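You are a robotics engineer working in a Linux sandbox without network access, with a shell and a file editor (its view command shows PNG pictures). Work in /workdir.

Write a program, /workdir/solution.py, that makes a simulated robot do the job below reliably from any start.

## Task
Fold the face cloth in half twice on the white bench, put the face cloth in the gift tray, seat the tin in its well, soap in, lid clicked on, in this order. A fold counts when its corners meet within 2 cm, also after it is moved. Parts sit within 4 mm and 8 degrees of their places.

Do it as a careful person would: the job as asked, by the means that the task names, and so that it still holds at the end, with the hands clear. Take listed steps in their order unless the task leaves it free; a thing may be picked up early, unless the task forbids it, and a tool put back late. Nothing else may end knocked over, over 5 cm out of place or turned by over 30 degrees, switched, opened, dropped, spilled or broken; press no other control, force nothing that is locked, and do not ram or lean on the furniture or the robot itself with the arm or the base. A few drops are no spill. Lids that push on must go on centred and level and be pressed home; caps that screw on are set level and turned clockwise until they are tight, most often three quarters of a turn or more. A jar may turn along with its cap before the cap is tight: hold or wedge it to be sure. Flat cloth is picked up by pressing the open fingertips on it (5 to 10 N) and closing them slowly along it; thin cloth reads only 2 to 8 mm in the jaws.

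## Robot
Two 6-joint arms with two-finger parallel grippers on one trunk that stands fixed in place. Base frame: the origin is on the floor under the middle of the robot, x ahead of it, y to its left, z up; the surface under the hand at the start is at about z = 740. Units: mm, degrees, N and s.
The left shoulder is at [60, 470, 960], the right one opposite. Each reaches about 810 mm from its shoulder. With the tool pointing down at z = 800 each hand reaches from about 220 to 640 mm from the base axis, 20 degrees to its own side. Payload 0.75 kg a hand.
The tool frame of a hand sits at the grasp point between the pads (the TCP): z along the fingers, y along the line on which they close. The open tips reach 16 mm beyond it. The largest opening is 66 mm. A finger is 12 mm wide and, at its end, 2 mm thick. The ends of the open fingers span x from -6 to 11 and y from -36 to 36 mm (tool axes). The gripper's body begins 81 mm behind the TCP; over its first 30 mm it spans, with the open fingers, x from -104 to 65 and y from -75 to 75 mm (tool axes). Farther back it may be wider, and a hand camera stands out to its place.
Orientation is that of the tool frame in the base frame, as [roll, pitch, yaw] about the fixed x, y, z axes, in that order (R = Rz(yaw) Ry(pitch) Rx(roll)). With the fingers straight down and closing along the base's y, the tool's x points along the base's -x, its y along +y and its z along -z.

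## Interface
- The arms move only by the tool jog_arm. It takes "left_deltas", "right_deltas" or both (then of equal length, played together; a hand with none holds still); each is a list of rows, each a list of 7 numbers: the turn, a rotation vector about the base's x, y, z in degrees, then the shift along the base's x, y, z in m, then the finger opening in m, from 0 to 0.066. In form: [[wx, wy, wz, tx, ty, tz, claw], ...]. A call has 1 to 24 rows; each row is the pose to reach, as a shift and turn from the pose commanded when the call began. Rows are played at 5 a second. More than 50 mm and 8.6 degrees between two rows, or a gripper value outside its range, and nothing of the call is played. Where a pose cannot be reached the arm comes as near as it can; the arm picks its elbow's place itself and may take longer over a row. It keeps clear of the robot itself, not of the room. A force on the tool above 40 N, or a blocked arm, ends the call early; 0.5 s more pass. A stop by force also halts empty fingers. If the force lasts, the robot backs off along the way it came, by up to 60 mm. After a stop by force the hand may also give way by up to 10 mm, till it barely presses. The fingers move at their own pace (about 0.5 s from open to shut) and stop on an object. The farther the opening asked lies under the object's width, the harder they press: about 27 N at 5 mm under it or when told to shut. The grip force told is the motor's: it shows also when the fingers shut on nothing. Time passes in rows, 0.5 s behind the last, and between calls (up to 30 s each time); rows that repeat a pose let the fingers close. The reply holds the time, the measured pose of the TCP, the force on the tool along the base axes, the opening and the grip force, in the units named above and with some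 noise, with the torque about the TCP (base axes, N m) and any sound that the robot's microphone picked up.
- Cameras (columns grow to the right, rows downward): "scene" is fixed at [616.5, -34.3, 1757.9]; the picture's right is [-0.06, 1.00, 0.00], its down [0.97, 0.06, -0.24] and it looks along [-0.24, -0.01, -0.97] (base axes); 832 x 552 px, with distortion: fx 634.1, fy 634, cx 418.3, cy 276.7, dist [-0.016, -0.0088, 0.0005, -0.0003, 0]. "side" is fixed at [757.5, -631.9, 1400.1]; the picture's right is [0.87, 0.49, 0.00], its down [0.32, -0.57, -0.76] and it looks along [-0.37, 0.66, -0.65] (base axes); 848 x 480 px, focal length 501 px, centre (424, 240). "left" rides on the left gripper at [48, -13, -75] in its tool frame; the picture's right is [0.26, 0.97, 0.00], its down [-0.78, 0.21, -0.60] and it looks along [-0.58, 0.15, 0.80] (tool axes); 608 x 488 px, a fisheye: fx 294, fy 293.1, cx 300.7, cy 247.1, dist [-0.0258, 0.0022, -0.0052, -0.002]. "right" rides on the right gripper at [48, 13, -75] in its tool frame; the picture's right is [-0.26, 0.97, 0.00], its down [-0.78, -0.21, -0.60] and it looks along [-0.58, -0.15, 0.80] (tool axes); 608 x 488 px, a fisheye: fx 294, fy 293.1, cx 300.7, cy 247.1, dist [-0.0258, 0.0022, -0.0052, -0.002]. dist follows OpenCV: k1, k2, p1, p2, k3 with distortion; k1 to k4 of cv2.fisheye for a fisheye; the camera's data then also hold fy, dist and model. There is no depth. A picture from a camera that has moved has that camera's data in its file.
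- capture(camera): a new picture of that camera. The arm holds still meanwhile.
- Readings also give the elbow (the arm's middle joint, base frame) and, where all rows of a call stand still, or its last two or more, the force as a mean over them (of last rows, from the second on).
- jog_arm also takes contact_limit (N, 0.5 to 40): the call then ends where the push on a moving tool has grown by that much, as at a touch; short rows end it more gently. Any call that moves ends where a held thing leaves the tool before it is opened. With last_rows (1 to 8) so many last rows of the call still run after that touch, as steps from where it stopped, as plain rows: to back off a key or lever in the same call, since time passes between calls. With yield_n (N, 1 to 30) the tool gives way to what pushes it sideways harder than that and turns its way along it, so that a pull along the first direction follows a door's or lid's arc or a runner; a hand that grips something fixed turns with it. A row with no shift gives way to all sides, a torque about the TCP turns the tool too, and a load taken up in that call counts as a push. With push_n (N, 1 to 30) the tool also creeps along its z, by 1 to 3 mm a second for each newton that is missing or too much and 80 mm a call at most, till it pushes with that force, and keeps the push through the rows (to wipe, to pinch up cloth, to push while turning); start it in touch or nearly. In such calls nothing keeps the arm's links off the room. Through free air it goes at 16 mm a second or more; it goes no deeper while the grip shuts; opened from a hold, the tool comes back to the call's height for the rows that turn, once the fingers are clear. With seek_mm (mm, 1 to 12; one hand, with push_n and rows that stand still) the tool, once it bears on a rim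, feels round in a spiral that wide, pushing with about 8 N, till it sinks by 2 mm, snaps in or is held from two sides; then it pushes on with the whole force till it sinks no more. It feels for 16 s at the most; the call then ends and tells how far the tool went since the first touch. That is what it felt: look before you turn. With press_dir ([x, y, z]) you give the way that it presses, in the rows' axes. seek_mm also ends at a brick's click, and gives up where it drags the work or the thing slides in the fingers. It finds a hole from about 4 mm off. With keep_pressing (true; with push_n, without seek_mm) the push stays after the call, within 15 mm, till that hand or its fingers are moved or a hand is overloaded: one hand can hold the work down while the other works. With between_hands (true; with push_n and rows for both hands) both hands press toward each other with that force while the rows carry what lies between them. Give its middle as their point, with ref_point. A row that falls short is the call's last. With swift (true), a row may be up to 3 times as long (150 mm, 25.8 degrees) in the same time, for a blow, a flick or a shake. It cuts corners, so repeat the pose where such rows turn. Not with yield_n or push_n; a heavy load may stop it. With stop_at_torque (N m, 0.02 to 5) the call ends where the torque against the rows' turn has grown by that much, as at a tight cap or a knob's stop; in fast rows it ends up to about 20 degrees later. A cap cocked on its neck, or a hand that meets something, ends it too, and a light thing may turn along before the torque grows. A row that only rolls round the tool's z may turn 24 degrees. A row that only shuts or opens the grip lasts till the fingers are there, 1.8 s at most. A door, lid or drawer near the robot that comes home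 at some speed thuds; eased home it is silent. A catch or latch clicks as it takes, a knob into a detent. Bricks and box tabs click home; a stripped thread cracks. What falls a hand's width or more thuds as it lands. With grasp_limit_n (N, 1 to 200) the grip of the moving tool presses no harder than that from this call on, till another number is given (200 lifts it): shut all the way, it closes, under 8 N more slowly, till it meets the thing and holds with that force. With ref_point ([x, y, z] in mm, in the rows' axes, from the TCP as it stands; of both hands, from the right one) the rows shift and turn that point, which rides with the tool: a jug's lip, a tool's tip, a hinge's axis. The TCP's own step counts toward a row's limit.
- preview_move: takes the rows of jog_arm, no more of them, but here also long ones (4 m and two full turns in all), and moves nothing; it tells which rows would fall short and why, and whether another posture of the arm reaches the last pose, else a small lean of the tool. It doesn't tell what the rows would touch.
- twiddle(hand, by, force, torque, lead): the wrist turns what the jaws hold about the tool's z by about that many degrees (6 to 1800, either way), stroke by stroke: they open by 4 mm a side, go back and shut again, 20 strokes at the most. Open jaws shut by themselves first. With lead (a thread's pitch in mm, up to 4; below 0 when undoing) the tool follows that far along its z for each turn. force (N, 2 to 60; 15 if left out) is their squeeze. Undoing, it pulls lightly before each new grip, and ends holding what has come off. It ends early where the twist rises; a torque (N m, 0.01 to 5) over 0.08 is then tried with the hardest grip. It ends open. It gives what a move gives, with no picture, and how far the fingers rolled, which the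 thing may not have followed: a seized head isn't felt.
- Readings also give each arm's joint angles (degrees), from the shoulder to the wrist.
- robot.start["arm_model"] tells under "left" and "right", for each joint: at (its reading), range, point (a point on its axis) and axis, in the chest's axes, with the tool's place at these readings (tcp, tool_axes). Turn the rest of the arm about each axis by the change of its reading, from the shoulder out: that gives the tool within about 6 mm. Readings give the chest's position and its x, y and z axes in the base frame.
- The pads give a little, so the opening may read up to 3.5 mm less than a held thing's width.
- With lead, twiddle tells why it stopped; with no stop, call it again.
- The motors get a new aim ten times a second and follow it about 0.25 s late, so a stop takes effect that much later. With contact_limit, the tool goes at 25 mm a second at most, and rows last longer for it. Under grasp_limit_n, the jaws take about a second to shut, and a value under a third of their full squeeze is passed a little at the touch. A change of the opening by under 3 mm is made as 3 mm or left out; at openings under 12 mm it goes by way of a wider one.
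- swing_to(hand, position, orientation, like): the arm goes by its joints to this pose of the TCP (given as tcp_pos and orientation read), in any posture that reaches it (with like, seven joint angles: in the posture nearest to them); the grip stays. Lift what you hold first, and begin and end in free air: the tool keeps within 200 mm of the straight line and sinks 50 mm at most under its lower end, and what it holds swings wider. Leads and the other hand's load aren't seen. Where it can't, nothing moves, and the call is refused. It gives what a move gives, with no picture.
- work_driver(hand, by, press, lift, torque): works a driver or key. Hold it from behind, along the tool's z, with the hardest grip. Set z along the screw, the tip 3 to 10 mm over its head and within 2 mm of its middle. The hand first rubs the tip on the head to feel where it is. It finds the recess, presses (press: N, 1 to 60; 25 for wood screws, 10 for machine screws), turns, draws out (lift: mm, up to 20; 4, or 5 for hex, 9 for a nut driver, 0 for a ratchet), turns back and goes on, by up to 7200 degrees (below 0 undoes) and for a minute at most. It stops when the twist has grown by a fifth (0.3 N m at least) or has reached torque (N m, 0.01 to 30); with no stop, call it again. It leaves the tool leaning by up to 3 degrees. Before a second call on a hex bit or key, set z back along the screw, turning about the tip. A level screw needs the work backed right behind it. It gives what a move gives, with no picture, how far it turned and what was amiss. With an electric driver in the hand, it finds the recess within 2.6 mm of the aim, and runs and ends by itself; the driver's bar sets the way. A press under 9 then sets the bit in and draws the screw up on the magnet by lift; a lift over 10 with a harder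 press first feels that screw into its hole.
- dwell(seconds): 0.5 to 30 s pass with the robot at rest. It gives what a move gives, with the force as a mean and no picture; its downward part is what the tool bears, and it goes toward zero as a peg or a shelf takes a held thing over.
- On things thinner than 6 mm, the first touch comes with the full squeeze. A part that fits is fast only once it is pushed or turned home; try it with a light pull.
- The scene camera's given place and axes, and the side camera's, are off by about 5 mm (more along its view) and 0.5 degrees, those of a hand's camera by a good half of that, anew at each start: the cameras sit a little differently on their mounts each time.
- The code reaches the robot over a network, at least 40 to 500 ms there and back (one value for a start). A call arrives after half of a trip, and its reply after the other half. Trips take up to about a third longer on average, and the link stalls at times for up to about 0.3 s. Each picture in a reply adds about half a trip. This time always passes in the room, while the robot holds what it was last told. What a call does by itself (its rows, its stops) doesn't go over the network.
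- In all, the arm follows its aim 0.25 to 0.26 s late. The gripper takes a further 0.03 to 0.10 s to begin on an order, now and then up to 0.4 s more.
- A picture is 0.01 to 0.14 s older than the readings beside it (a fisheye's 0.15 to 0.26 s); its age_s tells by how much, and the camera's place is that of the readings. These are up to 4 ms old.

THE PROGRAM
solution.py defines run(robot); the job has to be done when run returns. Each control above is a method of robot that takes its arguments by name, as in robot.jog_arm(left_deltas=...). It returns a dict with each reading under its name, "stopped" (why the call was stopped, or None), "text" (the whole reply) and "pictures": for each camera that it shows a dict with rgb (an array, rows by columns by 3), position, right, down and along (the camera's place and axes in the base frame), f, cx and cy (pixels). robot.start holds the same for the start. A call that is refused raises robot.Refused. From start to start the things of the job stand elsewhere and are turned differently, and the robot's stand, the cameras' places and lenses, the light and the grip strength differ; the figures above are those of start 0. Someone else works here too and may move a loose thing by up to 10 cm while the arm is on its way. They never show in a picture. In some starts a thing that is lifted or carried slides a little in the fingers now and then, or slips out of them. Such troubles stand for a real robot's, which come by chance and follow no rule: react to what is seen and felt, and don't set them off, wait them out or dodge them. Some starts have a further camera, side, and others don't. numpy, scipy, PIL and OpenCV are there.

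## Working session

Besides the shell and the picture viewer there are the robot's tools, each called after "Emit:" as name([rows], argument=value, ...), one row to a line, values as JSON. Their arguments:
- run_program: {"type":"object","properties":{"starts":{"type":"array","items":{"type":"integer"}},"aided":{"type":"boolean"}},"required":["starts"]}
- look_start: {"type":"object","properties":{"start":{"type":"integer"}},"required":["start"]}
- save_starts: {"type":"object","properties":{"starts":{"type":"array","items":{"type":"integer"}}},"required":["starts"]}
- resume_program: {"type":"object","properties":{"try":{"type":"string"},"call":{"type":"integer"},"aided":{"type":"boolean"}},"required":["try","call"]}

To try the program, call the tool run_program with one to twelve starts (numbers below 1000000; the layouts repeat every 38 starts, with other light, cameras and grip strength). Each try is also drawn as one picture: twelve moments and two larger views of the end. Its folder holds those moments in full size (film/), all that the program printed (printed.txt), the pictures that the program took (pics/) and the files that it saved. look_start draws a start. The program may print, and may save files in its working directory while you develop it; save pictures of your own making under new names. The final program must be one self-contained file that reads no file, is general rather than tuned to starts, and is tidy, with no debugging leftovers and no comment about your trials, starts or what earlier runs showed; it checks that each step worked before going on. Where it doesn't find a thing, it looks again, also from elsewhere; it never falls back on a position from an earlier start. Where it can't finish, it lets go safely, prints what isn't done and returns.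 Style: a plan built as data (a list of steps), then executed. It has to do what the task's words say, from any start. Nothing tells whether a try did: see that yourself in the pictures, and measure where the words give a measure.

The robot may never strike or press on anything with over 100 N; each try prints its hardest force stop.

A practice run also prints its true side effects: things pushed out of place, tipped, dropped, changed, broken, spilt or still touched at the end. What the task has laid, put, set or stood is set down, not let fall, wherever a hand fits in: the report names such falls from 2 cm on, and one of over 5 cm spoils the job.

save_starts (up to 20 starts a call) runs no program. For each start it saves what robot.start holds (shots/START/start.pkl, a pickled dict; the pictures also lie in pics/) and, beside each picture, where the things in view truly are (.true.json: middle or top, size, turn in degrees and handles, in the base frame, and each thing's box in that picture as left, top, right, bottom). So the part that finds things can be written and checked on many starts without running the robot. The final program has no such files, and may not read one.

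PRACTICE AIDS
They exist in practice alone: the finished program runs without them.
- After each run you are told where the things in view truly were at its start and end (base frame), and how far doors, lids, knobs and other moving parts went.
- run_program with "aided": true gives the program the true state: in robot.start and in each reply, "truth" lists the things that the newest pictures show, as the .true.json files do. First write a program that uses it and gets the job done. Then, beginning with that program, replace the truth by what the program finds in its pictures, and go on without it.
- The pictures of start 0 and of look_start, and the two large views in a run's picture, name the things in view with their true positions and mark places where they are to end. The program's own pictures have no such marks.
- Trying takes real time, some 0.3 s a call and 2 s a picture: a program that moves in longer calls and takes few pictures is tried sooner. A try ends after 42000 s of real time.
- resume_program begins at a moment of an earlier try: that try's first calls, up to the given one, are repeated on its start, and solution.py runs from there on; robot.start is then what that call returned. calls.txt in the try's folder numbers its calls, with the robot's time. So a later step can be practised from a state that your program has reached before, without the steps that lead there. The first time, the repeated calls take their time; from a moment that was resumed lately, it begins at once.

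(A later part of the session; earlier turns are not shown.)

```bash
cd /workdir; cat src/g_fold.py
```

```text
# ---------------------------------------------------------------- folding

P = dict(op1=40, out1=7, roll1=3, back1=35, low1=14, rel1=26, sweep1=5, side1=10, wide1=10, op2=50, out2=8, roll2=6, gx2=71, back2=39, shift2=-4, low2=22, rel2=30, sweep2=5,
         phi=0, push3=4, w0=63, gap=14.5, steep=58, out3=10, in3=24, slow=1, far3=.85, tip3=-22, rise3=24, fast3=1, twist3=30)
CLOTH, LAYER = 302.0, 4.5
ARC = ((136, 94), (96, 87), (60, 68), (32, 41), (12, 16), (0, 0))   # how far short of its goal and above it a hem travels
LAYING = ((140, 215, 1), (130, 168, 1), (98, 130, 0.9), (62, 92, 0.7), (30, 56, 0.45), (10, 26, 0.2), (0, 2, 0))


def edge_point(outline, point, outward):
    """Where the outline ends in that direction, on the line through the point."""
    band = outline[np.abs((outline - point) @ np.cross(UP, outward)) < 6]
    return level(point + outward * np.max((band - point) @ outward), BENCH) if len(band) else level(point, BENCH)


def reaching(arm, point, azimuth, least=0, roll=0.0):
    """The most upright pose within reach that has the fingertips on the point."""
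    def pose(lean):
        return tool_pose(point, azimuth, lean, roll, FINGERTIPS)
    return pose(arm.least_lean(lambda lean: [pose(lean)], least))


def tilted_into_reach(arm, pose):
    """The pose tilted about its fingertips toward the shoulder, as far as the arm's length demands."""
    tips = place(pose, FINGERTIPS)
    axis = heading(arm.toward(tips) - 90)

    def tilted(angle):
        return nudged(pose, np.r_[0, 0, 0, axis * angle], tips)
    return tilted(arm.least_lean(lambda angle: [tilted(angle)]))


def folding_site(scene, outline):
    """The frame of the cloth's far left corner for folding: close to the left shoulder and clear of the other things."""
    near_edge, right_edge = bench_edges(scene, outline)
    things = clutter(scene)
    things = things[(things[:, 0] > near_edge + 20) & (things[:, 1] > outline[:, 1].mean())]
    for y in np.arange(max(50, right_edge + 322), right_edge + 305, -4):
        site = frame((max(near_edge + 148, 425), y, BENCH), turn(UP * P["phi"]))
        if np.sum(np.all(place(inverse(site), things)[:, :2] < (45, 45), 1)) < 4:
            break
    return site


def pinch(job, outline, grips, opening, layers, push=6):
    """Lowers the open fingers onto the cloth, presses and closes them along it."""
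    rig = job.rig
    rig.go({hand: [moved(pose, UP * (LAYER * layers + 16))]
            for hand, pose in grips.items()}, within=2, opening=opening, hold=1)
    if not all(still_lies(rig.look(hand), outline, pose[:3, 3]) for hand, pose in grips.items()):
        raise Trouble("the cloth has moved")
    for hand, pose in grips.items():
        arm, press = rig.arms[hand], dict(push_n=push, press_dir=[0, 0, -1])
        rig.follow({hand: [moved(arm.pose, UP * (pose[2, 3] + layers - arm.pose[2, 3]))]}, step=6)
        for _ in range(4):
            height = arm.pose[2, 3]
            rig.grip([hand], opening, 3, **press)
            if height - arm.pose[2, 3] < 2 and arm.force[2] > push - 1:
                break
        rig.jog({hand: [[0.0] * 6 + [share * opening / 1000] for share in (1, 0.8, 0.6, 0.4, 0)]}, grasp_limit_n=200, **press)


def lies_as(outline, length, breadth):
    """Whether the outline is about that of a rectangle of this size."""
    sides = sorted(cv2.minAreaRect(outline[:, :2].astype(np.float32))[1], reverse=True)
    note("size", sides, area_of(outline) / (length * breadth))
    return np.all(np.abs(np.subtract(sides, (length, breadth)) - 5) < 28) and area_of(outline) > 0.8 * length * breadth


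def cloth_is_halved(job):
    return lies_as(job.survey_cloth(6.0), CLOTH, CLOTH / 2)


def cloth_is_quartered(job):
    return lies_as(job.survey_cloth(10.0), CLOTH / 2, CLOTH / 2)


def cloth_is_in_tray(job):
    outline = job.survey_cloth(15.0)
    update_tray(job, job.scene)
    inside = np.abs(place(inverse(job.tray), outline)[:, :2] - (COMPARTMENT_X, 0)) < (DIVIDER_X - COMPARTMENT_X + 3, TRAY_HALF[1] - 3)
    return inside.all() and lies_as(outline, CLOTH / 2, CLOTH / 2)


def fold_away(job):
    """The first fold: both hands take the near corners, draw the cloth within reach and lay them on the far ones."""
    rig = job.rig
    outline = job.survey_cloth()
    corners = corners_of(outline)
    site = folding_site(job.scene, outline)
    across = unit(corners[0] - corners[1])
    azimuth = azimuth_of(across) - 90
    ahead, grips = heading(azimuth), {}
    for hand, corner in zip(HANDS, corners):
        point = edge_point(outline, corner - SIDE[hand] * across * 20, -ahead) + ahead * (P["op1"] / 2 - P["out1"])
        grips[hand] = reaching(rig.arms[hand], point, azimuth - 90 * SIDE[hand], 10, SIDE[hand] * P["roll1"])
    rig.follow({hand: [moved(grips[hand], UP * 110)] for hand in HANDS}, opening=P["op1"])
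    pinch(job, outline, grips, P["op1"], 1)
    span = (rig.left.tips - rig.right.tips) @ across + P["wide1"]
    offset = ((rig.left.tips + rig.right.tips) / 2 - corners[:2].mean(0)) @ across + P["side1"]
    rig.follow({hand: [moved(grips[hand], UP * 45)] for hand in HANDS}, step=15)
    probe(job, "lift1")

    def hem(middle, azimuth):
        return {hand: reaching(rig.arms[hand], middle + SIDE[hand] * heading(azimuth + 90) * span / 2,
                               azimuth - 90 * SIDE[hand], 10) for hand in HANDS}

    def both(stations):
        return {hand: [station[hand] for station in stations] for hand in HANDS}

    drawn = place(site, (-204, -CLOTH / 2, 125))
    rig.follow(both([hem(level(drawn + [35, 0, 0], BENCH + 30), P["phi"] / 2), hem(drawn, P["phi"])]), step=20, hold=1)
    far = corners_of(cloth_outline(rig.look("scene")), P["phi"])[2:]
    azimuth = azimuth_of(far[1] - far[0]) - 90
    ahead = heading(azimuth)
    goal = level(far.mean(0), BENCH + P["low1"]) - ahead * P["back1"] + heading(azimuth + 90) * offset
    probe(job, "drag", (far, site))
    arc = [hem(goal - ahead * back + UP * height, azimuth) for back, height in ARC]
    extra = {hand: np.interp(rig.arms[hand].width, [2.65, 2.95], [15, 0]) for hand in HANDS}
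    rig.go({hand: [moved(station[hand], ahead * extra[hand]) for station in arc] for hand in HANDS}, within=3, step=20, hold=1)
    slid = dict.fromkeys(HANDS, 0.0)
    for _ in range(4):
        ends = {hand: cloth_end(rig.look(hand), corner, ahead, -SIDE[hand] * np.arange(4, 30, 2)) or 0.0
                for hand, corner in zip(HANDS, far[::-1])}
        note("ends", ends, extra)
        if max(ends[hand] - slid[hand] for hand in HANDS) < 4:
            break
        slid = {hand: max(ends[hand], slid[hand]) for hand in HANDS}
        rig.go({hand: [moved(station[hand], ahead * (slid[hand] + extra[hand])) for station in arc[-2:]] for hand in HANDS},
               within=3, step=15, hold=1)
    probe(job, "down1", slid)
    rig.grip(HANDS, P["rel1"])
    rig.follow({hand: [moved(arc[-1][hand], ahead * (slid[hand] + extra[hand] + P["sweep1"]) + UP * 25), arc[-4][hand]]
                for hand in HANDS}, step=20)


def fold_across(job):
    """The second fold: the right hand takes the middle of the right edge and lays it on the left one."""
    rig, arm = job.rig, job.rig.right
    outline = job.survey_cloth(6.0)
    corners = corners_of(outline)
    probe(job, "fold1", corners)
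    across = unit(corners[3] - corners[2])
    azimuth = azimuth_of(across) - 90
    ahead = heading(azimuth)
    point = edge_point(outline, corners[2] - ahead * P["gx2"], -across) + across * (P["op2"] / 2 - P["out2"])
    grip = reaching(arm, point, azimuth, 0, P["roll2"])
    rig.follow({"right": [moved(grip, UP * 90)], "left": [job.aim("left", corners[3] - across * 10, 220, -15, 25)]}, opening=P["op2"])
    pinch(job, outline, {"right": grip}, P["op2"], 2, 7)
    offset = ahead * ((arm.tips - corners[2]) @ ahead + P["shift2"]) - across * P["back2"] + UP * P["low2"]
    rig.follow({"right": [moved(grip, UP * 35 + across * 20)]}, step=15)
    probe(job, "lift2")
    corner, stations = level(corners[3], BENCH), ((205, 55), (175, 78)) + ARC[:-2]
    rig.follow({"right": [reaching(arm, corner + offset - across * back + UP * height, azimuth) for back, height in stations]},
               step=20, hold=1)
    stations = ARC[-2:]
    for _ in range(3):
        view = rig.look("left")
        left = cloth_end(view, corner + UP * 3, across, np.arange(8, 30, 2)) or 0.0
        far = cloth_end(view, corner + UP * 6 + across * left, ahead, -np.arange(6, 22, 2)) or 0.0
        corner = corner + across * left + ahead * far
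        gap = corner + offset - arm.tips
        probe(job, "aim2", (corner, gap))
        if gap @ across < 4.5 and gap[2] > -15:
            break
        rig.follow({"right": [reaching(arm, corner + offset - across * back + UP * height, azimuth) for back, height in stations]},
                   step=15, hold=1)
        stations = ((0, 0),)
    probe(job, "down2")
    rig.grip(["right"], P["rel2"])
    rig.follow({"right": [reaching(arm, corner + offset + across * P["sweep2"] + UP * 25, azimuth),
                          reaching(arm, corner + offset + UP * 90 - across * 40, azimuth)]}, step=20)


def scoop_openings():
    return np.arange(P["w0"], P["gap"] / np.cos(np.radians(P["steep"])) - 3.5, -3.0)


def scooping(lean):
    """Poses in which the upper fingertip stays on the cloth while the lower one slides under its edge.

    They are given in the open corner's frame: x runs across that edge into the cloth, y out over the other open edge.
    """
    openings = scoop_openings()
    rolls = -np.degrees(np.arcsin(P["gap"] / (openings + 2)))
    rest = ((openings[0] + 2) * np.cos(np.radians(rolls[0])) - P["out3"], -P["in3"], P["gap"])
    return np.array([tool_pose(rest, 90, lean, roll, (FINGERTIPS[0], -opening / 2, FINGERTIPS[2]))
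                     for opening, roll in zip(openings, rolls)])


def slide_along_bench(rig, poses, openings):
    """Sets the lower fingertip down in the first pose, and keeps it pressed on through the others."""
    arm = rig.left
    for _ in range(4):
        height = arm.pose[2, 3]
        rig.press("left", P["push3"], [arm.opening] * 3)
        if height - arm.pose[2, 3] < 1.5:
            break
    probe(None, "touch3", None)
    sunk = UP * (arm.pose[2, 3] - poses[0][2, 3])
    poses, openings = [moved(pose, sunk) for pose in poses for _ in range(P["slow"])], np.repeat(openings, P["slow"])
    rig.trace("left", poses, openings)


def open_corner(job, azimuth, floor=0.0):
    outline = job.survey_cloth(10.0 + floor)
    corners = corners_of(outline, azimuth)
    azimuth = azimuth_of(corners[2] + corners[3] - corners[0] - corners[1])
    return outline, frame(level(outer_corner(outline, azimuth + 45), BENCH + floor), turn(UP * (azimuth - 90)))


def clamp_corner(job, outline, corner, scoop):
    """The left hand takes all four layers by their faces at the open corner."""
    rig, arm = job.rig, job.rig.left
    poses, openings = corner @ scoop, scoop_openings()
    rig.follow({"left": [tilted_into_reach(arm, moved(poses[0], UP * 110)), moved(poses[0], UP * 50)]}, step=40, opening=openings[0], grasp_limit_n=200)
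    rig.settle("left", moved(poses[0], UP * 24), within=2, tries=2)
    probe(job, "hover3", corner)
    rig.follow({"left": poses[:1]}, step=5, hold=1)
    slide_along_bench(rig, poses, openings)
    probe(job, "under3", corner)
    rig.grip(["left"], 0, 3)
    probe(job, "pinch3", corner)


def laying(arm, corner, hold, lowest=2):
    """The poses that let the hanging cloth down and draw it out, until its open corner has come to this frame."""
    inward, poses = corner[:3, :3] @ heading(-45), []
    for back, height in [each[:2] for each in LAYING if each[1] > lowest + 10] + [(0, lowest)]:
        tip = max(P["tip3"], np.interp(height, [2, 26, 56, 92], [0, -12, -27, -45]))
        twist = P["twist3"] * np.interp(height, [26, 56, 92], [0, 0.6, 1])
        grip = corner @ hold @ frame(rotation=turn(UP * twist))
        grip = moved(grip, place(corner @ hold, FINGERTIPS) - place(grip, FINGERTIPS))
        poses.append(tilted_into_reach(arm, nudged(grip, np.r_[inward * back * P["far3"] + UP * height, corner[:3, 1] * tip], place(grip, FINGERTIPS))))
    return poses


def lay_down(job, corner, path, scoop):
    rig, arm = job.rig, job.rig.left
    rig.follow({"left": path}, step=15, hold=2)
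    probe(job, "down3", corner)
    if P["rise3"] < 3:
        slide_along_bench(rig, corner @ scoop[::-1], scoop_openings()[::-1])
    elif P["fast3"]:
        rig.grip(["left"], OPEN, 3)
    else:
        rig.trace("left", [moved(corner @ pose, UP * P["rise3"]) for pose in scoop[::-1]], scoop_openings()[::-1])
    probe(job, "open3", corner)
    rig.follow({"left": [moved(arm.pose, UP * 30 - corner[:3, 0] * 15), tilted_into_reach(arm, moved(arm.pose, UP * 100))]}, step=15)
    probe(job, "carried", corner)


def corner_in_tray(job):
    return job.tray @ frame((COMPARTMENT_X - 68, 76, TRAY_FLOOR))


def carry_cloth(job, again=False):
    """Lifts the folded cloth by its open corner and lays it into the tray's compartment."""
    rig, arm = job.rig, job.rig.left
    outline, corner = open_corner(job, azimuth_of(job.tray[:3, 1]), TRAY_FLOOR) if again else open_corner(job, 0)
    probe(job, "fold2", corner)
    update_tray(job, job.scene)
    P["lean"] = arm.least_lean(lambda lean: [moved(each @ pose, UP * 30) for each in (corner, corner_in_tray(job)) for pose in scooping(lean)[[0, -1]]])
    scoop = scooping(P["lean"])
    clamp_corner(job, outline, corner, scoop)
    hold = scoop[-1]
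    rig.follow({"left": laying(arm, corner, hold)[-2:-4:-1]}, step=15, hold=1)
    probe(job, "lift3", corner)
    rig.follow({"left": laying(arm, corner, hold)[-4::-1]}, step=18, hold=3)
    probe(job, "hang3", corner)
    for _ in range(4):
        corner = corner_in_tray(job)
        path = laying(arm, corner, hold, P["rise3"])
        rig.follow({"left": [arm.raised_to(path[0][2, 3]), path[0]]}, step=22, hold=2)
        if update_tray(job, rig.look("scene")) < 8:
            return lay_down(job, corner, path[1:], scoop)
```

```bash
cd /workdir; cat src/a_base.py src/b_view.py
```

```text
"""Folds a face cloth twice, lays it in a gift tray and packs a soap tin beside it.

Lengths are in mm, angles in degrees and forces in N. A pose is a 4 x 4 matrix.
The world frame is the base frame, with its height tied to the bench top.
"""
import copy
from collections import namedtuple
from contextlib import suppress

import cv2
import numpy as np

BENCH = 740.0
WORK_AREA = (170.0, 930.0, -620.0, 640.0)   # x from, x to, y from, y to
UP = np.array([0.0, 0.0, 1.0])
HANDS = ("left", "right")
SIDE = {"left": 1, "right": -1}
EDGE_SLOPE = 0.008                          # least change per pixel that counts as an edge

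OPEN = 66.0
FINGERTIPS = (5.5, 0.0, 16.0)               # in the tool frame
WRIST = (0.0, 0.0, -200.0)
REACH = 584.0                               # from shoulder to wrist
PLAY = np.array([0.2, 0.58, 0.44, 0.07, 0.09, 0.12])   # by how much each joint trails its command

# The tray in its own frame: x runs toward the end with the well.
TRAY_HALF = (151.0, 111.0)
TRAY_WALL, TRAY_HEIGHT, TRAY_FLOOR = 6.0, 28.0, 5.0
DIVIDER_X, BLOCK_HEIGHT = 70.0, 15.0
WELL_X, WELL_RADIUS = 112.0, 26.6
COMPARTMENT_X = -37.5
TIN_TOP = 33.0                              # above the bench, when seated
TIN_BORE = 24.7                             # radius
LID_RISE = 3.2                              # of the lid's top above the tin's, when clicked on
LID_RING = (18.0, 22.0)                     # radii of the gold ring on the lid


class Trouble(Exception):
    """A step did not go as meant and has to be begun anew."""


# ---------------------------------------------------------------- geometry

def unit(vector):
    vector = np.asarray(vector, float)
    return vector / np.linalg.norm(vector, axis=-1, keepdims=True)


def heading(azimuth):
    return np.array([np.cos(np.radians(azimuth)), np.sin(np.radians(azimuth)), 0.0])


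def azimuth_of(vector):
    return float(np.degrees(np.arctan2(vector[1], vector[0])))


def wrapped(angle):
    return (angle + 180.0) % 360.0 - 180.0


def level(point, height):
    return np.array([point[0], point[1], height], float)


def turn(vector):
    return cv2.Rodrigues(np.radians(np.asarray(vector, float)))[0]


def turn_vector(rotation):
    skew = (rotation - rotation.T)[[2, 0, 1], [1, 2, 0]] / 2
    sine = np.linalg.norm(skew)
    return skew * np.degrees(np.arctan2(sine, (np.trace(rotation) - 1) / 2)) / max(sine, 1e-12)


def frame(position=(0, 0, 0), rotation=np.eye(3)):
    pose = np.eye(4)
    pose[:3, :3], pose[:3, 3] = rotation, position
    return pose


def inverse(pose):
    return frame(-pose[:3, 3] @ pose[:3, :3], pose[:3, :3].T)


def place(pose, points):
    return np.asarray(points, float) @ pose[:3, :3].T + pose[:3, 3]


def nudged(pose, step, pivot=None):
    """The pose shifted by step[:3] and turned by step[3:] about the pivot or its own origin."""
    pivot, rotation = pose[:3, 3] if pivot is None else pivot, turn(step[3:])
    return frame(pivot + rotation @ (pose[:3, 3] - pivot) + step[:3], rotation @ pose[:3, :3])


def moved(pose, shift):
    return frame(pose[:3, 3] + shift, pose[:3, :3])


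def step_between(start, end):
    return np.r_[end[:3, 3] - start[:3, 3], turn_vector(end[:3, :3] @ start[:3, :3].T)]


def solve(misfit, guess, spread, scale, rounds=4):
    """Robust least squares for unknowns that are expected within spread of zero."""
    x, spread = np.array(guess, float), np.asarray(spread, float)
    for _ in range(rounds):
        error = misfit(x)
        slopes = np.array([(misfit(x + dx) - error) / 1e-3 for dx in np.eye(len(x)) * 1e-3])
        weighted = slopes / (1 + (error / scale) ** 2)
        x -= np.linalg.solve(weighted @ slopes.T + np.diag(spread ** -2.0), weighted @ error + x / spread ** 2)
    return x


# ---------------------------------------------------------------- pictures

def stated_pose(picture):
    u, _, v = np.linalg.svd(np.array([picture["right"], picture["down"], picture["along"]], float).T)
    return frame(picture["position"], u @ v)


def sample(image, pixels):
    """Image values at fractional pixels, given as an array of rows x columns x 2."""
    return cv2.remap(image, pixels.astype(np.float32), None, cv2.INTER_LINEAR, borderMode=cv2.BORDER_CONSTANT)


class Chart:
    """A grid on a level plane, for looking at a picture as from straight above."""

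    def __init__(self, height, cell, area=WORK_AREA):
        self.cell, self.origin = cell, np.array([area[0], area[2], height])
        x, y = np.meshgrid(np.arange(area[0], area[1], cell), np.arange(area[2], area[3], cell))
        self.points = np.dstack([x, y, np.full_like(x, height)]).astype(float)

    @classmethod
    def around(cls, point, radius, cell):
        return cls(point[2], cell, (point[0] - radius, point[0] + radius, point[1] - radius, point[1] + radius))

    def world(self, cells):
        cells = np.asarray(cells, float)
        return self.origin + self.cell * np.concatenate([cells, 0 * cells[..., :1]], -1)


class View:
    """A picture, its lens and the pose of the camera that took it."""

    def __init__(self, picture, pose):
        self.pose = pose
        self.focal = np.array([picture["f"], picture.get("fy", picture["f"])], float)
        self.centre = np.array([picture["cx"], picture["cy"]], float)
        self.fisheye = picture.get("model") == "fisheye"
        self.dist = np.array(picture.get("dist", [0.0] * 5), float)
        self.rgb = cv2.GaussianBlur(np.asarray(picture["rgb"], np.float32)[..., :3], (0, 0), 0.7)
        self.clear = np.zeros(self.rgb.shape[:2], np.uint8)
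        self.clear[2:-2, 2:-2] = 1
        if self.fisheye:
            rows, columns = np.indices(self.clear.shape)
            self.clear[np.hypot(columns - self.centre[0], rows - self.centre[1]) > self.focal[0]] = 0
        red, green, blue = np.moveaxis((self.rgb + 6) / self.bench_colour(), 2, 0)
        self.warm = (red - blue) / (red + blue)
        self.teal = (green - red) / (green + red)
        self.yellow = (green - blue) / (green + blue)
        self.light = (red + green + blue) / 3
        self.tone = np.sqrt(np.dstack([red, green, blue]))
        self.brown, self.gold, self.green = red - blue, green - blue, green - red
        self.shade = np.sqrt(self.light)
        self.dim = np.minimum(self.rgb.max(2), 110) / 400

    def bench_colour(self):
        colours = sample(self.rgb, self.project(Chart(BENCH, 8.0).points)).reshape(-1, 3)
        colours = colours[colours.min(1) > 0.6 * colours.max(1)]
        if len(colours) < 50:
            return np.full(3, 180.0, np.float32)
        brightness = colours.sum(1)
        return np.median(colours[brightness >= np.median(brightness)], 0) + 6

    def posed(self, pose):
        view = copy.copy(self)
        view.pose = pose
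        return view

    def project(self, points):
        x, y, z = np.moveaxis((np.asarray(points, float) - self.pose[:3, 3]) @ self.pose[:3, :3], -1, 0)
        k = self.dist
        if self.fisheye:
            radius = np.hypot(x, y) + 1e-9
            angle = np.minimum(np.arctan2(radius, z), 1.4)
            a = angle ** 2
            gain = angle * (1 + a * (k[0] + a * (k[1] + a * (k[2] + a * k[3])))) / radius
            x, y = x * gain, y * gain
        else:
            x, y = x / np.maximum(z, 1.0), y / np.maximum(z, 1.0)
            a = x * x + y * y
            b = np.minimum(a, 1.5)
            gain = 1 + b * (k[0] + b * (k[1] + b * k[4]))
            x, y = (x * gain + 2 * k[2] * x * y + k[3] * (a + 2 * x * x),
                    y * gain + 2 * k[3] * x * y + k[2] * (a + 2 * y * y))
        return np.stack([x, y], -1) * self.focal + self.centre

    def hide(self, corners):
        """Marks what the convex body with these corners covers."""
        pixels = self.project(corners[:, None] + np.linspace(0, 1, 3)[:, None, None, None] * (corners - corners[:, None]))
        cv2.fillConvexPoly(self.clear, cv2.convexHull(pixels.reshape(-1, 2).round().astype(np.int32)), 0)

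    def at(self, image, points):
        pixels = self.project(points)
        return sample(image, pixels) if pixels.ndim == 3 else sample(image, pixels.reshape(1, -1, 2))[0]

    def sees(self, points):
        return self.at(self.clear, points) > 0

    def across(self, edge, offsets):
        """Pixels and normals of an edge, and the picture's slope at these offsets from it."""
        pixels = self.project(edge.points)
        along = unit(self.project(edge.points + 0.1 * edge.tangents) - pixels + 1e-12)
        normals = along[:, ::-1] * [-1, 1]
        section = pixels[:, None] + normals[:, None] * offsets[:, None]
        profile = np.mean([sample(getattr(self, edge.channel), section + along[:, None] * k) for k in (-1.5, 0, 1.5)], 0)
        slope = np.gradient(profile, offsets, axis=1)
        if slope.ndim == 3:
            return pixels, normals, np.linalg.norm(slope, axis=2)
        return pixels, normals, edge.sign * slope if edge.sign else np.abs(slope)

    def match(self, edge, reach):
        """For each point of an edge, the strongest slope within reach: its pixel, normal and whether there is one."""
        offsets = np.arange(-reach - 1, reach + 1.1, 0.5)
        pixels, normals, slope = self.across(edge, offsets)
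        inner = slope[:, 1:-1]
        peaks = inner * (inner >= slope[:, :-2]) * (inner >= slope[:, 2:])
        best = 1 + np.argmax(peaks * (1 - 0.6 * (offsets[1:-1] / (reach + 1)) ** 2), 1)
        before, top, after = (slope[np.arange(len(best)), best + k] for k in (-1, 0, 1))
        offset = offsets[best] + 0.25 * np.clip((before - after) / np.minimum(before - 2 * top + after, -1e-9), -1, 1)
        found = pixels + normals * offset[:, None]
        good = (top > EDGE_SLOPE) & (top >= np.maximum(before, after)) & (np.abs(offset) < reach)
        return found, normals, good & (sample(self.clear, found[None])[0] > 0)


# An edge shows in one channel of a view, as a rise (sign 1) or fall (-1) toward its right, or either way (0).
Edge = namedtuple("Edge", "points tangents channel sign")
Fit = namedtuple("Fit", "pose support seen")


def line(start, end, count, channel="tone", sign=0):
    start, end = np.array(start, float), np.array(end, float)
    return Edge(np.linspace(start, end, count), np.tile(unit(end - start), (count, 1)), channel, sign)


def circle(radius, height, channel="tone", sign=0, centre=(0, 0), count=48):
    angles = np.arange(count) * 2 * np.pi / count
    out = np.stack([np.cos(angles), np.sin(angles), 0 * angles], 1)
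    return Edge(out * radius + [*centre, height], np.cross(UP, out), channel, sign)


def posed_edges(view, shape, pose):
    """The shape's edges that show in the view, each in the shape's frame and in the world."""
    return [(edge, edge._replace(points=place(pose, edge.points), tangents=edge.tangents @ pose[:3, :3].T))
            for edge in shape(place(inverse(pose), view.pose[:3, 3]))]


def scan_shape(view, shape, guess, spread, start):
    """Tries many steps from the guess, and returns the one that lays the shape on the most edges."""
    offsets, rows, motions = np.arange(-60.0, 61.0), [], []
    for edge, posed in posed_edges(view, shape, nudged(guess, start)):
        pixels, normals, slope = view.across(posed, offsets)
        free = sample(view.clear, pixels[:, None] + normals[:, None] * offsets[:, None])
        rows.append(np.maximum(slope, 0) / (np.abs(slope) + 2 * EDGE_SLOPE) * free)
        motions.append([((view.project(place(nudged(guess, start + dx), edge.points)) - pixels) * normals).sum(1) / 0.01
                        for dx in np.eye(6) * 0.01])
    table, motion = np.vstack(rows).astype(np.float32), np.hstack(motions)
    random = np.random.default_rng(0)
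    steps = random.normal(size=(6000, 6)) * spread
    for blur, scatter in ((2.0, 0.3), (1.5, 0.15), (1.0, 0.07), (0.7, 0.0)):
        columns = np.clip(np.rint((steps - start) @ motion).astype(int) + 60, 0, 120)
        score = cv2.GaussianBlur(table, (13, 1), blur)[np.arange(len(table)), columns].mean(1)
        best = steps[np.argsort(0.004 * ((steps / spread) ** 2).sum(1) - score)[:60]]
        steps = np.repeat(best, 60, 0) + random.normal(size=(3600, 6)) * spread * scatter
    return best[0]


def fit_shape(views, shape, guess, spread, reaches, pivot=None, start=(0,) * 6):
    """Moves a shape's edges onto those in the views, searching less widely each round.

    shape(eye) lists the edges that show from an eye in the shape's frame. In the result, support is
    the share of the points in sight that lie on an edge, and seen is the share that is in sight.
    """
    x = np.array(start, float)
    for reach in reaches:
        pose, matches, in_sight, total = nudged(guess, x, pivot), [], 0, 0
        for view in views:
            parts = []
            for edge, posed in posed_edges(view, shape, pose):
                found, normals, good = view.match(posed, reach)
                visible = view.sees(posed.points)
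                parts.append(np.hstack([edge.points, found, normals])[good & visible])
                in_sight, total = in_sight + visible.sum(), total + len(visible)
            matches.append((view, *np.hsplit(np.vstack(parts), [3, 5])))

        def misfit(step):
            trial = nudged(guess, step, pivot)
            return np.concatenate([((view.project(place(trial, points)) - found) * normals).sum(1)
                                   for view, points, found, normals in matches])

        x = solve(misfit, x, spread, max(reach / 5, 0.6), rounds=3)
    return Fit(nudged(guess, x, pivot), np.sum(np.abs(misfit(x)) < 0.8) / max(in_sight, 1), in_sight / total)


# ---------------------------------------------------------------- the fingers

def finger_edges(_eye):
    """The outline of the fully open fingers as a hand camera sees it, in the tool frame."""
    outline = (((14.61, 13.85, -14), (9.12, 1.72, 13.6), 20), ((6.67, -0.2, 16), (0.26, -0.2, 16), 5),
               ((-1.99, 0, 13.6), (-14.09, 3.07, -24), 24))
    return [line(*(np.add([start, end], [0, OPEN / 2, 0]) * [1, side, 1]), count, "dim", side)
            for side in (-1, 1) for start, end, count in outline]


def finger_bodies(opening):
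    """Corners of convex bodies that hold the fingers and their knuckles, in the tool frame."""
    blade = [(10, -1.2, 17), (-2.5, -1.2, 17), (10, 2, 17), (-2.5, 2, 17), (22, -1.2, -45), (-24, 3, -45),
             (23, 30, -45), (-24, 30, -45)]
    knuckle = [(21, -1.2, -29), (21, 26, -29), (-24, 3, -45), (-24, 40, -40), (24, -1.2, -70), (24, 45, -70),
               (-40, 3, -70), (-40, 60, -70)]
    return [(np.array(body) + [0, opening / 2, 0]) * [1, side, 1] for body in (blade, knuckle) for side in (-1, 1)]


# ---------------------------------------------------------------- the tray

def tray_outline(eye):
    """The edges between tray and bench, anticlockwise."""
    x, y = TRAY_HALF
    right, left = (0 if side * eye[1] > y else TRAY_HEIGHT for side in (-1, 1))
    closed, low = 0 if eye[0] < -x else TRAY_HEIGHT, 0 if eye[0] > x else BLOCK_HEIGHT
    sides = (((5 - x, -y, right), (x - 5, -y, right), 48), ((x, 12 - y, low), (x, y - 12, low), 34),
             ((x - 5, y, left), (5 - x, y, left), 48), ((-x, y - 5, closed), (-x, 5 - y, closed), 34))
    return [line(*side, "brown", -1) for side in sides]


def tray_edges(eye):
    x, y, top = TRAY_HALF[0] - TRAY_WALL, TRAY_HALF[1] - TRAY_WALL, TRAY_HEIGHT
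    edges = tray_outline(eye) + [circle(WELL_RADIUS, BLOCK_HEIGHT, centre=(WELL_X, 0))]
    edges += [line((at, 5 - y, top), (at, y - 5, top), 30) for at in (-x, DIVIDER_X, DIVIDER_X + TRAY_WALL)]
    for side in (-y, y):
        edges += [line((5 - x, side, top), (DIVIDER_X - 5, side, top), 30), line((82, side, top), (x, side, top), 10)]
    return edges


def search_tray(view, yaws):
    """The place and turn of the wooden rectangle that has bare bench round it."""
    chart = Chart(BENCH + TRAY_HEIGHT / 2, 5.0)
    wood = (view.warm > 0.17) & (view.yellow < 0.33)
    evidence = np.where(wood, 1.0, np.where(view.light > 0.5, -1.0, 0.0)).astype(np.float32) * view.clear
    evidence = view.at(evidence, chart.points)
    grid = Chart.around(np.zeros(3), 220, chart.cell).points
    best = (0.3, None)
    for yaw in yaws:
        beyond = (np.abs(grid @ turn(UP * yaw))[..., :2] - TRAY_HALF).max(2)
        kernel = np.select([beyond < -40, beyond < 0, beyond < 25], [0.3, 1.0, -1.0]).astype(np.float32)
        score = cv2.filter2D(evidence, -1, kernel / np.abs(kernel).sum(), borderType=cv2.BORDER_CONSTANT)
        _, peak, _, cell = cv2.minMaxLoc(score)
        if peak > best[0]:
            best = (peak, frame(level(chart.world(cell), BENCH), turn(UP * yaw)))
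    return best[1]


def upright(pose):
    return frame(level(pose[:3, 3], BENCH), turn(UP * azimuth_of(pose[:3, 0])))


def fit_tray(views, guess, spread, pivot=None):
    outline = fit_shape(views, tray_outline, guess, spread, (20, 12, 6, 4), pivot)
    start = step_between(*(pose @ frame(place(inverse(guess), guess[:3, 3] if pivot is None else pivot))
                           for pose in (guess, outline.pose)))
    return fit_shape(views, tray_edges, guess, spread, (4, 3, 2), pivot, start)


def find_tray(view, spread, yaw=None):
    """The tray's pose from one view, or None. yaw is its turn where that is roughly known."""
    rough = search_tray(view, range(0, 180, 4) if yaw is None else yaw + np.arange(-32, 33, 4))
    if rough is None:
        return None
    flips = (0, 180) if yaw is None else (0,)
    fit = max((fit_tray([view], rough @ frame(rotation=turn(UP * flip)), spread) for flip in flips),
              key=lambda each: each.support)
    return fit if fit.support > 0.55 and fit.seen > 0.4 else None
```

```bash
cd /workdir; cat src/c_parts.py src/d_cloth.py src/e_arm.py
```

```text
# ---------------------------------------------------------------- the round parts

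def drum_outline(eye, radius, height, rounding, channel, sign):
    """The silhouette of an upright drum with rounded edges whose top centre is the origin."""
    ring = circle(radius - rounding, 0, channel, sign)
    out, sight = unit(ring.points), unit(eye - ring.points + UP * height / 2)
    facing = (out * sight).sum(1, keepdims=True)
    normals = unit(out * np.abs(sight[:, 2:]) - UP * facing)
    points = ring.points - UP * np.where(facing > 0, height - rounding, rounding) + rounding * normals
    edges = [ring._replace(points=points)]
    if np.hypot(*eye[:2]) > 1.5 * radius:
        for side in (-1, 1):
            foot = radius * heading(azimuth_of(eye) + side * np.degrees(np.arccos(radius / np.hypot(*eye[:2]))))
            edges.append(line(*[foot - UP * rounding, foot - UP * (height - rounding)][::-side], 5, channel, sign))
    return edges


def tin_edges(eye):
    return [circle(TIN_BORE, 0, "shade", 1, count=72)] + drum_outline(eye, TIN.radius, TIN.height, 0.3, "tone", 0)


def rim_edges(_eye):
    """The tin in its well mirrors the wood, so only its rim shows."""
    return [circle(TIN_BORE, 0, "shade", 1, count=90), circle(TIN.radius, 0, "brown", 1, count=90)]


def well_edges(_eye):
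    return [circle(WELL_RADIUS, 0, count=90)]


def soap_edges(eye):
    return drum_outline(eye, SOAP.radius, SOAP.height, 5.4, "gold", -1)


def lid_edges(eye):
    ring = [circle(LID_RING[0], 0, "gold", 1), circle(LID_RING[1], 0, "gold", -1)]
    return ring + drum_outline(eye, LID.radius, LID.height, 0.5, "tone", 0)


def band(cell, inner, outer):
    """A kernel that averages over a ring, and the outward direction in each of its cells."""
    x, y = np.meshgrid(*[np.arange(-int(40 / cell), int(40 / cell) + 1) * cell] * 2)
    ring = ((np.hypot(x, y) >= inner) & (np.hypot(x, y) <= outer)).astype(np.float32)
    return ring / ring.sum(), np.arctan2(y, x).astype(np.float32)


def ring_mean(image, cell, inner, outer):
    return cv2.filter2D(image.astype(np.float32), -1, band(cell, inner, outer)[0])


def soap_evidence(view, chart):
    gold = np.clip((view.at(view.yellow * view.clear, chart.points) - 0.19) / 0.07, 0, 1)
    return ring_mean(gold, chart.cell, 0, 18) - ring_mean(gold, chart.cell, 28, 36)


def lid_evidence(view, chart):
    yellow = view.at(view.yellow * view.clear, chart.points)
    ridge = cv2.morphologyEx(yellow, cv2.MORPH_TOPHAT, np.ones((int(10 / chart.cell) | 1,) * 2))
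    gold = np.clip(ridge / 0.05 - 0.2, 0, 1)
    not_metal = ring_mean(yellow > 0.22, chart.cell, 0, 13) + ring_mean(view.at(view.light, chart.points) < 0.4, chart.cell, 0, 22)
    return 1.3 * (ring_mean(gold, chart.cell, 18, 22) - ring_mean(gold, chart.cell, 0, 14) - not_metal
                  - 0.5 * ring_mean(gold, chart.cell, 25, 27))


def tin_evidence(view, chart):
    shade, clear = view.at(view.shade, chart.points), cv2.erode(view.at(view.clear, chart.points), np.ones((5, 5)))
    slope_y, slope_x = np.gradient(cv2.GaussianBlur(shade, (0, 0), 0.8), chart.cell)
    size = (slope_x ** 2 + slope_y ** 2 + 0.006 ** 2) / np.maximum(clear, 1e-6)
    kernel, outward = band(chart.cell, TIN.radius - 3, TIN.radius + 1)
    round_edge = (cv2.filter2D(((slope_x ** 2 - slope_y ** 2) / size).astype(np.float32), -1, kernel * np.cos(2 * outward))
                  + cv2.filter2D((2 * slope_x * slope_y / size).astype(np.float32), -1, kernel * np.sin(2 * outward)))
    not_metal = (view.at(view.yellow, chart.points) > 0.08) | (view.at(view.teal, chart.points) > 0.2) | (shade < 0.55)
    return 1.3 * round_edge - 2 * ring_mean(not_metal, chart.cell, 0, 22)


# A part's frame lies at the middle of its top. The fingertips take it at depth below that, and tilt is what is
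# allowed for in pictures. It goes into or onto a mouth that lies this high above the bench and has these edges.
Part = namedtuple("Part", "name radius height depth squeeze tilt evidence edges mouth mouth_edges")
TIN = Part("tin", 26.0, 28.0, 12.0, 14.0, 7.0, tin_evidence, tin_edges, BLOCK_HEIGHT, well_edges)
SOAP = Part("soap", 22.0, 24.0, 13.5, 20.0, 0.01, soap_evidence, soap_edges, TIN_TOP, rim_edges)
LID = Part("lid", 28.0, 13.0, 9.5, 18.0, 7.0, lid_evidence, lid_edges, TIN_TOP, rim_edges)


def spots(view, part, chart, most=3, apart=12):
    """The likeliest places of a part's top, best first."""
    evidence, found = part.evidence(view, chart), []
    while len(found) < most:
        _, peak, _, cell = cv2.minMaxLoc(evidence)
        if peak < 0.25:
            break
        found.append(chart.world(cell))
        cv2.circle(evidence, cell, int(apart / chart.cell), 0, -1)
    return found


def fit_part(view, part, guess, doubt=1.0):
    step, spread = np.zeros(6), doubt * np.array([3, 3, 2.5, part.tilt, part.tilt, 0.01])
    for _ in range(2):
        step = scan_shape(view, part.edges, guess, spread, step)
    return fit_shape([view], part.edges, guess, spread, (3, 2, 2), start=step)


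def find_part(view, part, near, radius):
    """The best fit of a part that stands about upright within radius of a point, or None."""
    fits = [fit_part(view, part, frame(spot)) for spot in spots(view, part, Chart.around(near, radius + 40, 1.0))]
    fit = max((each for each in fits if each.seen > 0.6), key=lambda each: each.support, default=None)
    return fit if fit and fit.support > 0.5 else None


def tilt_of(pose):
    return float(np.degrees(np.arccos(np.clip(pose[2, 2], -1, 1))))


# ---------------------------------------------------------------- the cloth and the bench

def cloth_mask(view, points):
    """Which of the points the cloth covers in the view."""
    teal, green = (view.at(image, points) for image in (view.teal, view.green))
    sure = (teal > 0.2) & view.sees(points)
    if sure.sum() < 50:
        return np.zeros_like(sure)
    share = 0.5 if view.fisheye else 0.8
    return ((teal > share * np.median(teal[sure])) | (green > 0.5 * np.median(green[sure]))) & view.sees(points)


def cloth_outline(view, height=3.0):
    """Points round the largest teal patch, anticlockwise and about 1 mm apart, or None."""
    chart = Chart(BENCH + height, 1.0)
    patch = cv2.morphologyEx(cloth_mask(view, chart.points).astype(np.uint8), cv2.MORPH_OPEN, np.ones((3, 3)))
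    contour = max(cv2.findContours(patch, cv2.RETR_EXTERNAL, cv2.CHAIN_APPROX_NONE)[0], key=cv2.contourArea, default=None)
    return chart.world(contour[::-1, 0]) if contour is not None and cv2.contourArea(contour) > 3000 else None


def cloth_end(view, point, outward, lanes):
    """How far beyond the point the cloth ends, on lines that lie these distances to its left. None where that is hidden."""
    along = np.arange(-50.0, 60.0, 0.5)
    points = point + np.cross(UP, outward) * np.asarray(lanes, float)[:, None, None] + outward * along[:, None]
    cloth, bare = cloth_mask(view, points), view.sees(points) & (view.at(view.light, points) > 0.45)
    last = len(along) - 1 - np.argmax(cloth[:, ::-1], 1)
    ends = [along[k] for lane, k in enumerate(last) if k > 4 and cloth[lane, k - 4] and bare[lane, k + 8:k + 32].any()]
    return float(np.median(ends)) if len(ends) >= 3 else None


def outline_edge(outline, stride=8):
    tangents = unit(np.roll(outline, -4, 0) - np.roll(outline, 4, 0) + 1e-9)
    return Edge(outline[::stride], tangents[::stride], "green", -1)


def still_lies(view, outline, near):
    """Whether the view shows the cloth's edge where the outline has it, round about a point."""
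    edge = outline_edge(outline, 2)
    pairs = edge.points + np.cross(edge.tangents, UP) * np.array([-11, 11])[:, None, None]
    chosen = (np.linalg.norm(edge.points - near, axis=1) < 100) & view.sees(pairs).all(0)
    inside, outside = cloth_mask(view, pairs)
    note("still", chosen.sum(), np.sum(chosen & inside & ~outside))
    return np.sum(chosen & inside & ~outside) >= 0.7 * chosen.sum()


def area_of(outline):
    return cv2.contourArea(outline[:, :2].astype(np.float32))


def corners_of(outline, azimuth=None):
    """The near left, near right, far right and far left corner of an outline that is about square to the azimuth."""
    if azimuth is None:
        azimuth = (cv2.minAreaRect(outline[:, :2].astype(np.float32))[2] + 45) % 90 - 45
    corners = []
    for diagonal in (135, -135, -45, 45):
        index = np.argmax(outline @ heading(azimuth + diagonal))
        sides = [cv2.fitLine(outline[(index + way * np.arange(8, 40)) % len(outline), :2].astype(np.float32),
                             cv2.DIST_HUBER, 0, 0.01, 0.01).ravel() for way in (-1, 1)]
        normals = np.array([[-side[1], side[0]] for side in sides], float)
        crossing = np.linalg.lstsq(normals, [normal @ side[2:] for normal, side in zip(normals, sides)], rcond=None)[0]
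        sharp = np.linalg.norm(crossing - outline[index, :2]) < 10
        corners.append(level(crossing, outline[index, 2]) if sharp else outline[index])
    return np.array(corners)


def outer_corner(outline, outward):
    """The right-angled corner that just encloses all layers where the outline points that way."""
    axes = turn(UP * (outward - 45))
    tip = outline[np.argmax(outline @ heading(outward))]
    return axes @ (outline[np.linalg.norm(outline - tip, axis=1) < 30] @ axes).max(0)


def bench_edges(view, inside):
    """The x of the bench's near edge and the y of its right edge, given points that lie on the bench."""
    chart = Chart(BENCH, 2.0)
    light, seen = view.at(view.light, chart.points), view.sees(chart.points)
    found = []
    for axis in (0, 1):
        places = chart.points[0, :, 0] if axis == 0 else chart.points[:, 0, 1]
        before, after = (np.roll(light, shift, 1 - axis) for shift in (1, -1))
        rise = np.clip(after - before - 0.02, 0, 0.15) * np.roll(seen, 5, 1 - axis) * (np.roll(light, -4, 1 - axis) > 0.6)
        length = rise.sum(axis) / 0.15 * chart.cell * (places < inside[:, axis].min() - 3) * (places > places[5])
        found.append(places[np.argmax(length)] if length.max() > 100 else inside[:, axis].min())
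    return found


def clutter(view):
    """Points of the bench plane that are covered by something other than the cloth."""
    chart = Chart(BENCH, 3.0)
    light, yellow, teal = (view.at(image, chart.points) for image in (view.light, view.yellow, view.teal))
    near_cloth = cv2.dilate((teal > 0.1).astype(np.uint8), np.ones((7, 7))) > 0
    covered = ((light < 0.58) | (yellow > 0.08)) & ~near_cloth & view.sees(chart.points)
    return chart.points[cv2.morphologyEx(covered.astype(np.uint8), cv2.MORPH_OPEN, np.ones((2, 2))) > 0]


# ---------------------------------------------------------------- the arms

def tool_pose(target, azimuth, lean=0.0, roll=0.0, point=(0, 0, 0)):
    """Puts a point of the tool frame on the target, with the hand facing the azimuth.

    lean swings the fingertips forward about the line on which they close, roll swings them to the left.
    """
    rotation = turn(UP * azimuth) @ turn([roll, 0, 0]) @ turn([0, -lean, 0]) @ np.diag([-1.0, 1.0, -1.0])
    return frame(target - rotation @ np.asarray(point, float), rotation)


def waypoints(start, goals, step, swing):
    """Poses of each hand in equally many even steps from start through the goals."""
    poses = {hand: [] for hand in goals}
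    for ends in zip(*goals.values()):
        ends = dict(zip(goals, ends))
        gaps = {hand: step_between(start[hand], ends[hand]) for hand in goals}
        count = int(max(max(np.linalg.norm(gap[:3]) / step, np.linalg.norm(gap[3:]) / swing) for gap in gaps.values())) + 1
        for hand in goals:
            poses[hand] += [nudged(start[hand], gaps[hand] * (k + 1) / count) for k in range(count)]
        start = ends
    return poses


class Arm:
    """An arm's joints, with what is learnt about where its tool and camera truly are."""

    def __init__(self, hand, start):
        model = start["arm_model"][hand]
        chest = frame(start["chest position"], np.array(start["chest axes"], float).T)
        self.hand = hand
        self.moving = [i for i, axis in enumerate(model["axis"]) if np.any(axis)]
        self.rest = np.array(model["at"], float)[self.moving]
        self.limits = np.array(model["range"], float)[self.moving]
        self.points = place(chest, model["point"])[self.moving]
        self.axes = unit(np.array(model["axis"], float)[self.moving]) @ chest[:3, :3].T
        u, _, v = np.linalg.svd(np.array(model["tool_axes"], float).T)
        self.rest_pose = chest @ frame(model["tcp"], u @ v)
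        self.shoulder = self.points[1]
        self.offsets, self.shift, self.lead = np.zeros(6), np.zeros(3), np.zeros(6)
        self.read(start)
        self.opening = float(np.clip(self.width, 0, OPEN))
        self.stated_mount = self.mount = inverse(self.forward(self.joints)[0]) @ stated_pose(start["pictures"][hand])

    def read(self, reply):
        self.joints = np.array(reply[self.hand + "_joint angles"], float)[self.moving]
        self.width = float(reply[self.hand + "_grip_width"])
        self.force = np.array(reply[self.hand + "_force"], float)
        roll, pitch, yaw = reply[self.hand + "_orientation"]
        stated = frame(reply[self.hand + "_tcp_pos"], turn([0, 0, yaw]) @ turn([0, pitch, 0]) @ turn([roll, 0, 0]))
        self.joints = self.backward(stated, self.joints)

    def forward(self, joints):
        """The tool pose by the arm's model, and its change per degree of each joint."""
        chain, axes, points = np.eye(4), [], []
        for axis, point, angle in zip(self.axes, self.points, joints - self.rest):
            axes.append(chain[:3, :3] @ axis)
            points.append(place(chain, point))
            rotation = turn(axis * angle)
            chain = chain @ frame(point - rotation @ point, rotation)
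        pose = chain @ self.rest_pose
        return pose, np.hstack([np.radians(np.cross(axes, pose[:3, 3] - points)), axes]).T

    def backward(self, pose, joints):
        for _ in range(25):
            reached, slopes = self.forward(joints)
            gap = step_between(reached, pose)
            if np.abs(gap).max() < 0.005:
                break
            joints = joints + np.clip(np.linalg.solve(slopes.T @ slopes + 1e-3 * np.eye(6), slopes.T @ gap), -15, 15)
        return joints

    def true_pose(self, joints):
        return moved(self.forward(joints + self.offsets)[0], self.shift)

    @property
    def pose(self):
        return self.true_pose(self.joints)

    @property
    def tips(self):
        return place(self.pose, FINGERTIPS)

    def reaches(self, pose, spare=0.0):
        return np.linalg.norm(place(pose, WRIST) - self.shoulder) <= REACH - spare

    def toward(self, point):
        return azimuth_of(point - self.shoulder)

    def raised_to(self, height):
        """The present pose lifted to at least this height, and drawn in where the arm's length demands it."""
        pose = moved(self.pose, UP * max(0, height - self.pose[2, 3]))
        while not self.reaches(pose, -8):
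            pose = moved(pose, -5 * heading(self.toward(pose[:3, 3])))
        return pose

    def least_lean(self, poses_at, least=0, most=45):
        """The smallest lean at which all the poses that poses_at(lean) lists are within reach."""
        for lean in range(least, most + 1):
            if all(self.reaches(pose) for pose in poses_at(lean)):
                return lean
        raise Trouble("out of the %s hand's reach" % self.hand)

    def margin(self, goals):
        """By how many degrees the joints stay clear of their stops, and the wrist of being straight, on the way."""
        if not all(self.reaches(pose) for pose in goals):
            return -90.0
        joints = np.array([entry[1] for entry in self.commands(waypoints({0: self.pose}, {0: goals}, 60, 12)[0])])
        stops = np.minimum(joints - self.limits[:, 0], self.limits[:, 1] - joints).min()
        return min(2 * stops - 16, np.abs(joints[:, 4]).min() - 12)

    def commands(self, poses):
        """For each true pose: the command that leads every joint by its play, the joints and that lead."""
        joints, lead, plan = self.joints, self.lead, []
        for pose in poses:
            goal = self.backward(moved(pose, -self.shift), joints + self.offsets) - self.offsets
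            joints, lead = goal, np.clip(lead + 12 * (goal - joints), -PLAY, PLAY)
            plan.append((self.forward(joints + lead)[0], joints, lead))
        return plan


class Rig:
    """The robot, moved and seen through in the true world frame."""

    def __init__(self, robot):
        self.robot = robot
        self.arms = {hand: Arm(hand, robot.start) for hand in HANDS}
        self.left, self.right = self.arms["left"], self.arms["right"]
        self.sounds = ""
        self.fixed = {name: stated_pose(picture) for name, picture in robot.start["pictures"].items() if name not in HANDS}

    def jog(self, rows, **options):
        try:
            reply = self.robot.jog_arm(**{hand + "_deltas": rows[hand] for hand in rows}, **options)
        except self.robot.Refused as refusal:
            raise Trouble("move refused: %s" % refusal)
        for arm in self.arms.values():
            arm.read(reply)
        for hand in rows:
            self.arms[hand].opening = rows[hand][-1][6] * 1000
        self.sounds += str(reply.get("heard") or "")
        return reply

    def follow(self, goals, step=34.0, opening=None, hold=0, **options):
        """Takes the hands through their lists of poses. Only a move with a contact limit may end early."""
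        poses = waypoints({hand: self.arms[hand].pose for hand in goals}, goals, step, 6.5)
        count = len(next(iter(poses.values())))
        plans = {hand: self.arms[hand].commands(poses[hand]) for hand in goals}
        before = {hand: self.arms[hand].forward(self.arms[hand].joints + self.arms[hand].lead)[0] for hand in goals}
        commands = waypoints(before, {hand: [entry[0] for entry in plans[hand]] for hand in goals}, 49.0, 8.4)
        for hand in goals:
            commands[hand] += commands[hand][-1:] * hold
        total = len(next(iter(commands.values())))
        for first in range(0, total, 24):
            rows = {}
            for hand in goals:
                claw = (self.arms[hand].opening if opening is None else opening) / 1000
                steps = [step_between(before[hand], pose) for pose in commands[hand][first:first + 24]]
                rows[hand] = [[*map(float, gap[3:]), *map(float, gap[:3] / 1000), float(claw)] for gap in steps]
                before[hand] = commands[hand][first:first + 24][-1]
            reply = self.jog(rows, **options)
            if reply["stopped"]:
                break
        for hand in goals:
            _, joints, lead = plans[hand][count - 1]
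            arm = self.arms[hand]
            arm.lead = np.clip(lead + (0 if reply["stopped"] else joints - arm.joints), -PLAY, PLAY)
        if reply["stopped"] and "contact_limit" not in options:
            raise Trouble("move stopped: %s" % reply["stopped"])
        return reply

    def trace(self, hand, poses, openings):
        """Plays one pose and one opening in each row."""
        arm = self.arms[hand]
        plan, before = arm.commands(poses), arm.forward(arm.joints + arm.lead)[0]
        for first in range(0, len(plan), 24):
            commands = [entry[0] for entry in plan[first:first + 24]]
            steps = [step_between(before, command) for command in commands]
            self.jog({hand: [[*map(float, gap[3:]), *map(float, gap[:3] / 1000), float(opening / 1000)]
                             for gap, opening in zip(steps, openings[first:])]})
            before = commands[-1]
        arm.lead = plan[-1][2]

    def go(self, goals, within=3.0, tries=5, **options):
        """Follows the poses, then corrects until the hands are that close to the last ones."""
        self.follow(goals, **options)
        for _ in range(tries):
            off = {hand: poses[-1:] for hand, poses in goals.items() if self.distance(hand, poses[-1]) > within}
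            if not off:
                return
            self.follow(off, hold=1)

    def settle(self, hand, pose, within=1.0, tries=4):
        """Comes down onto the pose with every joint running the same way each time, so that its play does not matter."""
        arm = self.arms[hand]
        above, goal = (entry[1] for entry in arm.commands([moved(pose, UP * 12), pose]))
        way = np.where(goal > above - 0.05, 1, -1)
        run_up = way * np.maximum(np.abs(goal - above), 2.8 * PLAY + 0.5)
        for _ in range(tries):
            self.follow({hand: [arm.true_pose(goal - run_up * share) for share in (1, 1, 0.7, 0.45, 0.25, 0.1, 0)]}, hold=2)
            arm.lead = way * PLAY
            miss = arm.tips - place(pose, FINGERTIPS)
            if np.linalg.norm(miss * [1, 1, 0.6]) < within:
                break

    def distance(self, hand, pose):
        gap = step_between(self.arms[hand].pose, pose)
        return max(np.linalg.norm(gap[:3]), np.linalg.norm(gap[3:]))

    def grip(self, hands, opening, rows=2, **options):
        return self.jog({hand: [[0.0] * 6 + [opening / 1000]] * rows for hand in hands}, **options)

    def press(self, hand, force, openings):
        """Pushes down while the fingers go through the openings. The wrist gives outward under load, so the push is aimed inward."""
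        arm = self.arms[hand]
        slant = np.radians(np.clip(75 - np.linalg.norm((arm.tips - arm.shoulder)[:2]) / 15, 0, 50))
        direction = -UP * np.cos(slant) - heading(arm.toward(arm.tips)) * np.sin(slant)
        for _ in range(4):
            reply = self.jog({hand: [[0.0] * 6 + [opening / 1000] for opening in openings]}, grasp_limit_n=200,
                             push_n=float(max(force * np.cos(slant), 1)), press_dir=direction.tolist())
            if "left the tool" not in str(reply["stopped"]):
                break
            openings = openings[int(np.argmin(np.abs(np.subtract(openings, arm.width)))):]

    def look(self, camera, mask=True):
        picture = self.robot.capture(camera=camera)["pictures"][camera]
        if camera not in HANDS:
            return View(picture, self.fixed[camera])
        arm = self.arms[camera]
        arm.joints = arm.backward(stated_pose(picture) @ inverse(arm.stated_mount), arm.joints)
        view = View(picture, arm.pose @ arm.mount)
        for body in finger_bodies(arm.width) if mask else ():
            view.hide(place(arm.pose, body))
        return view
```

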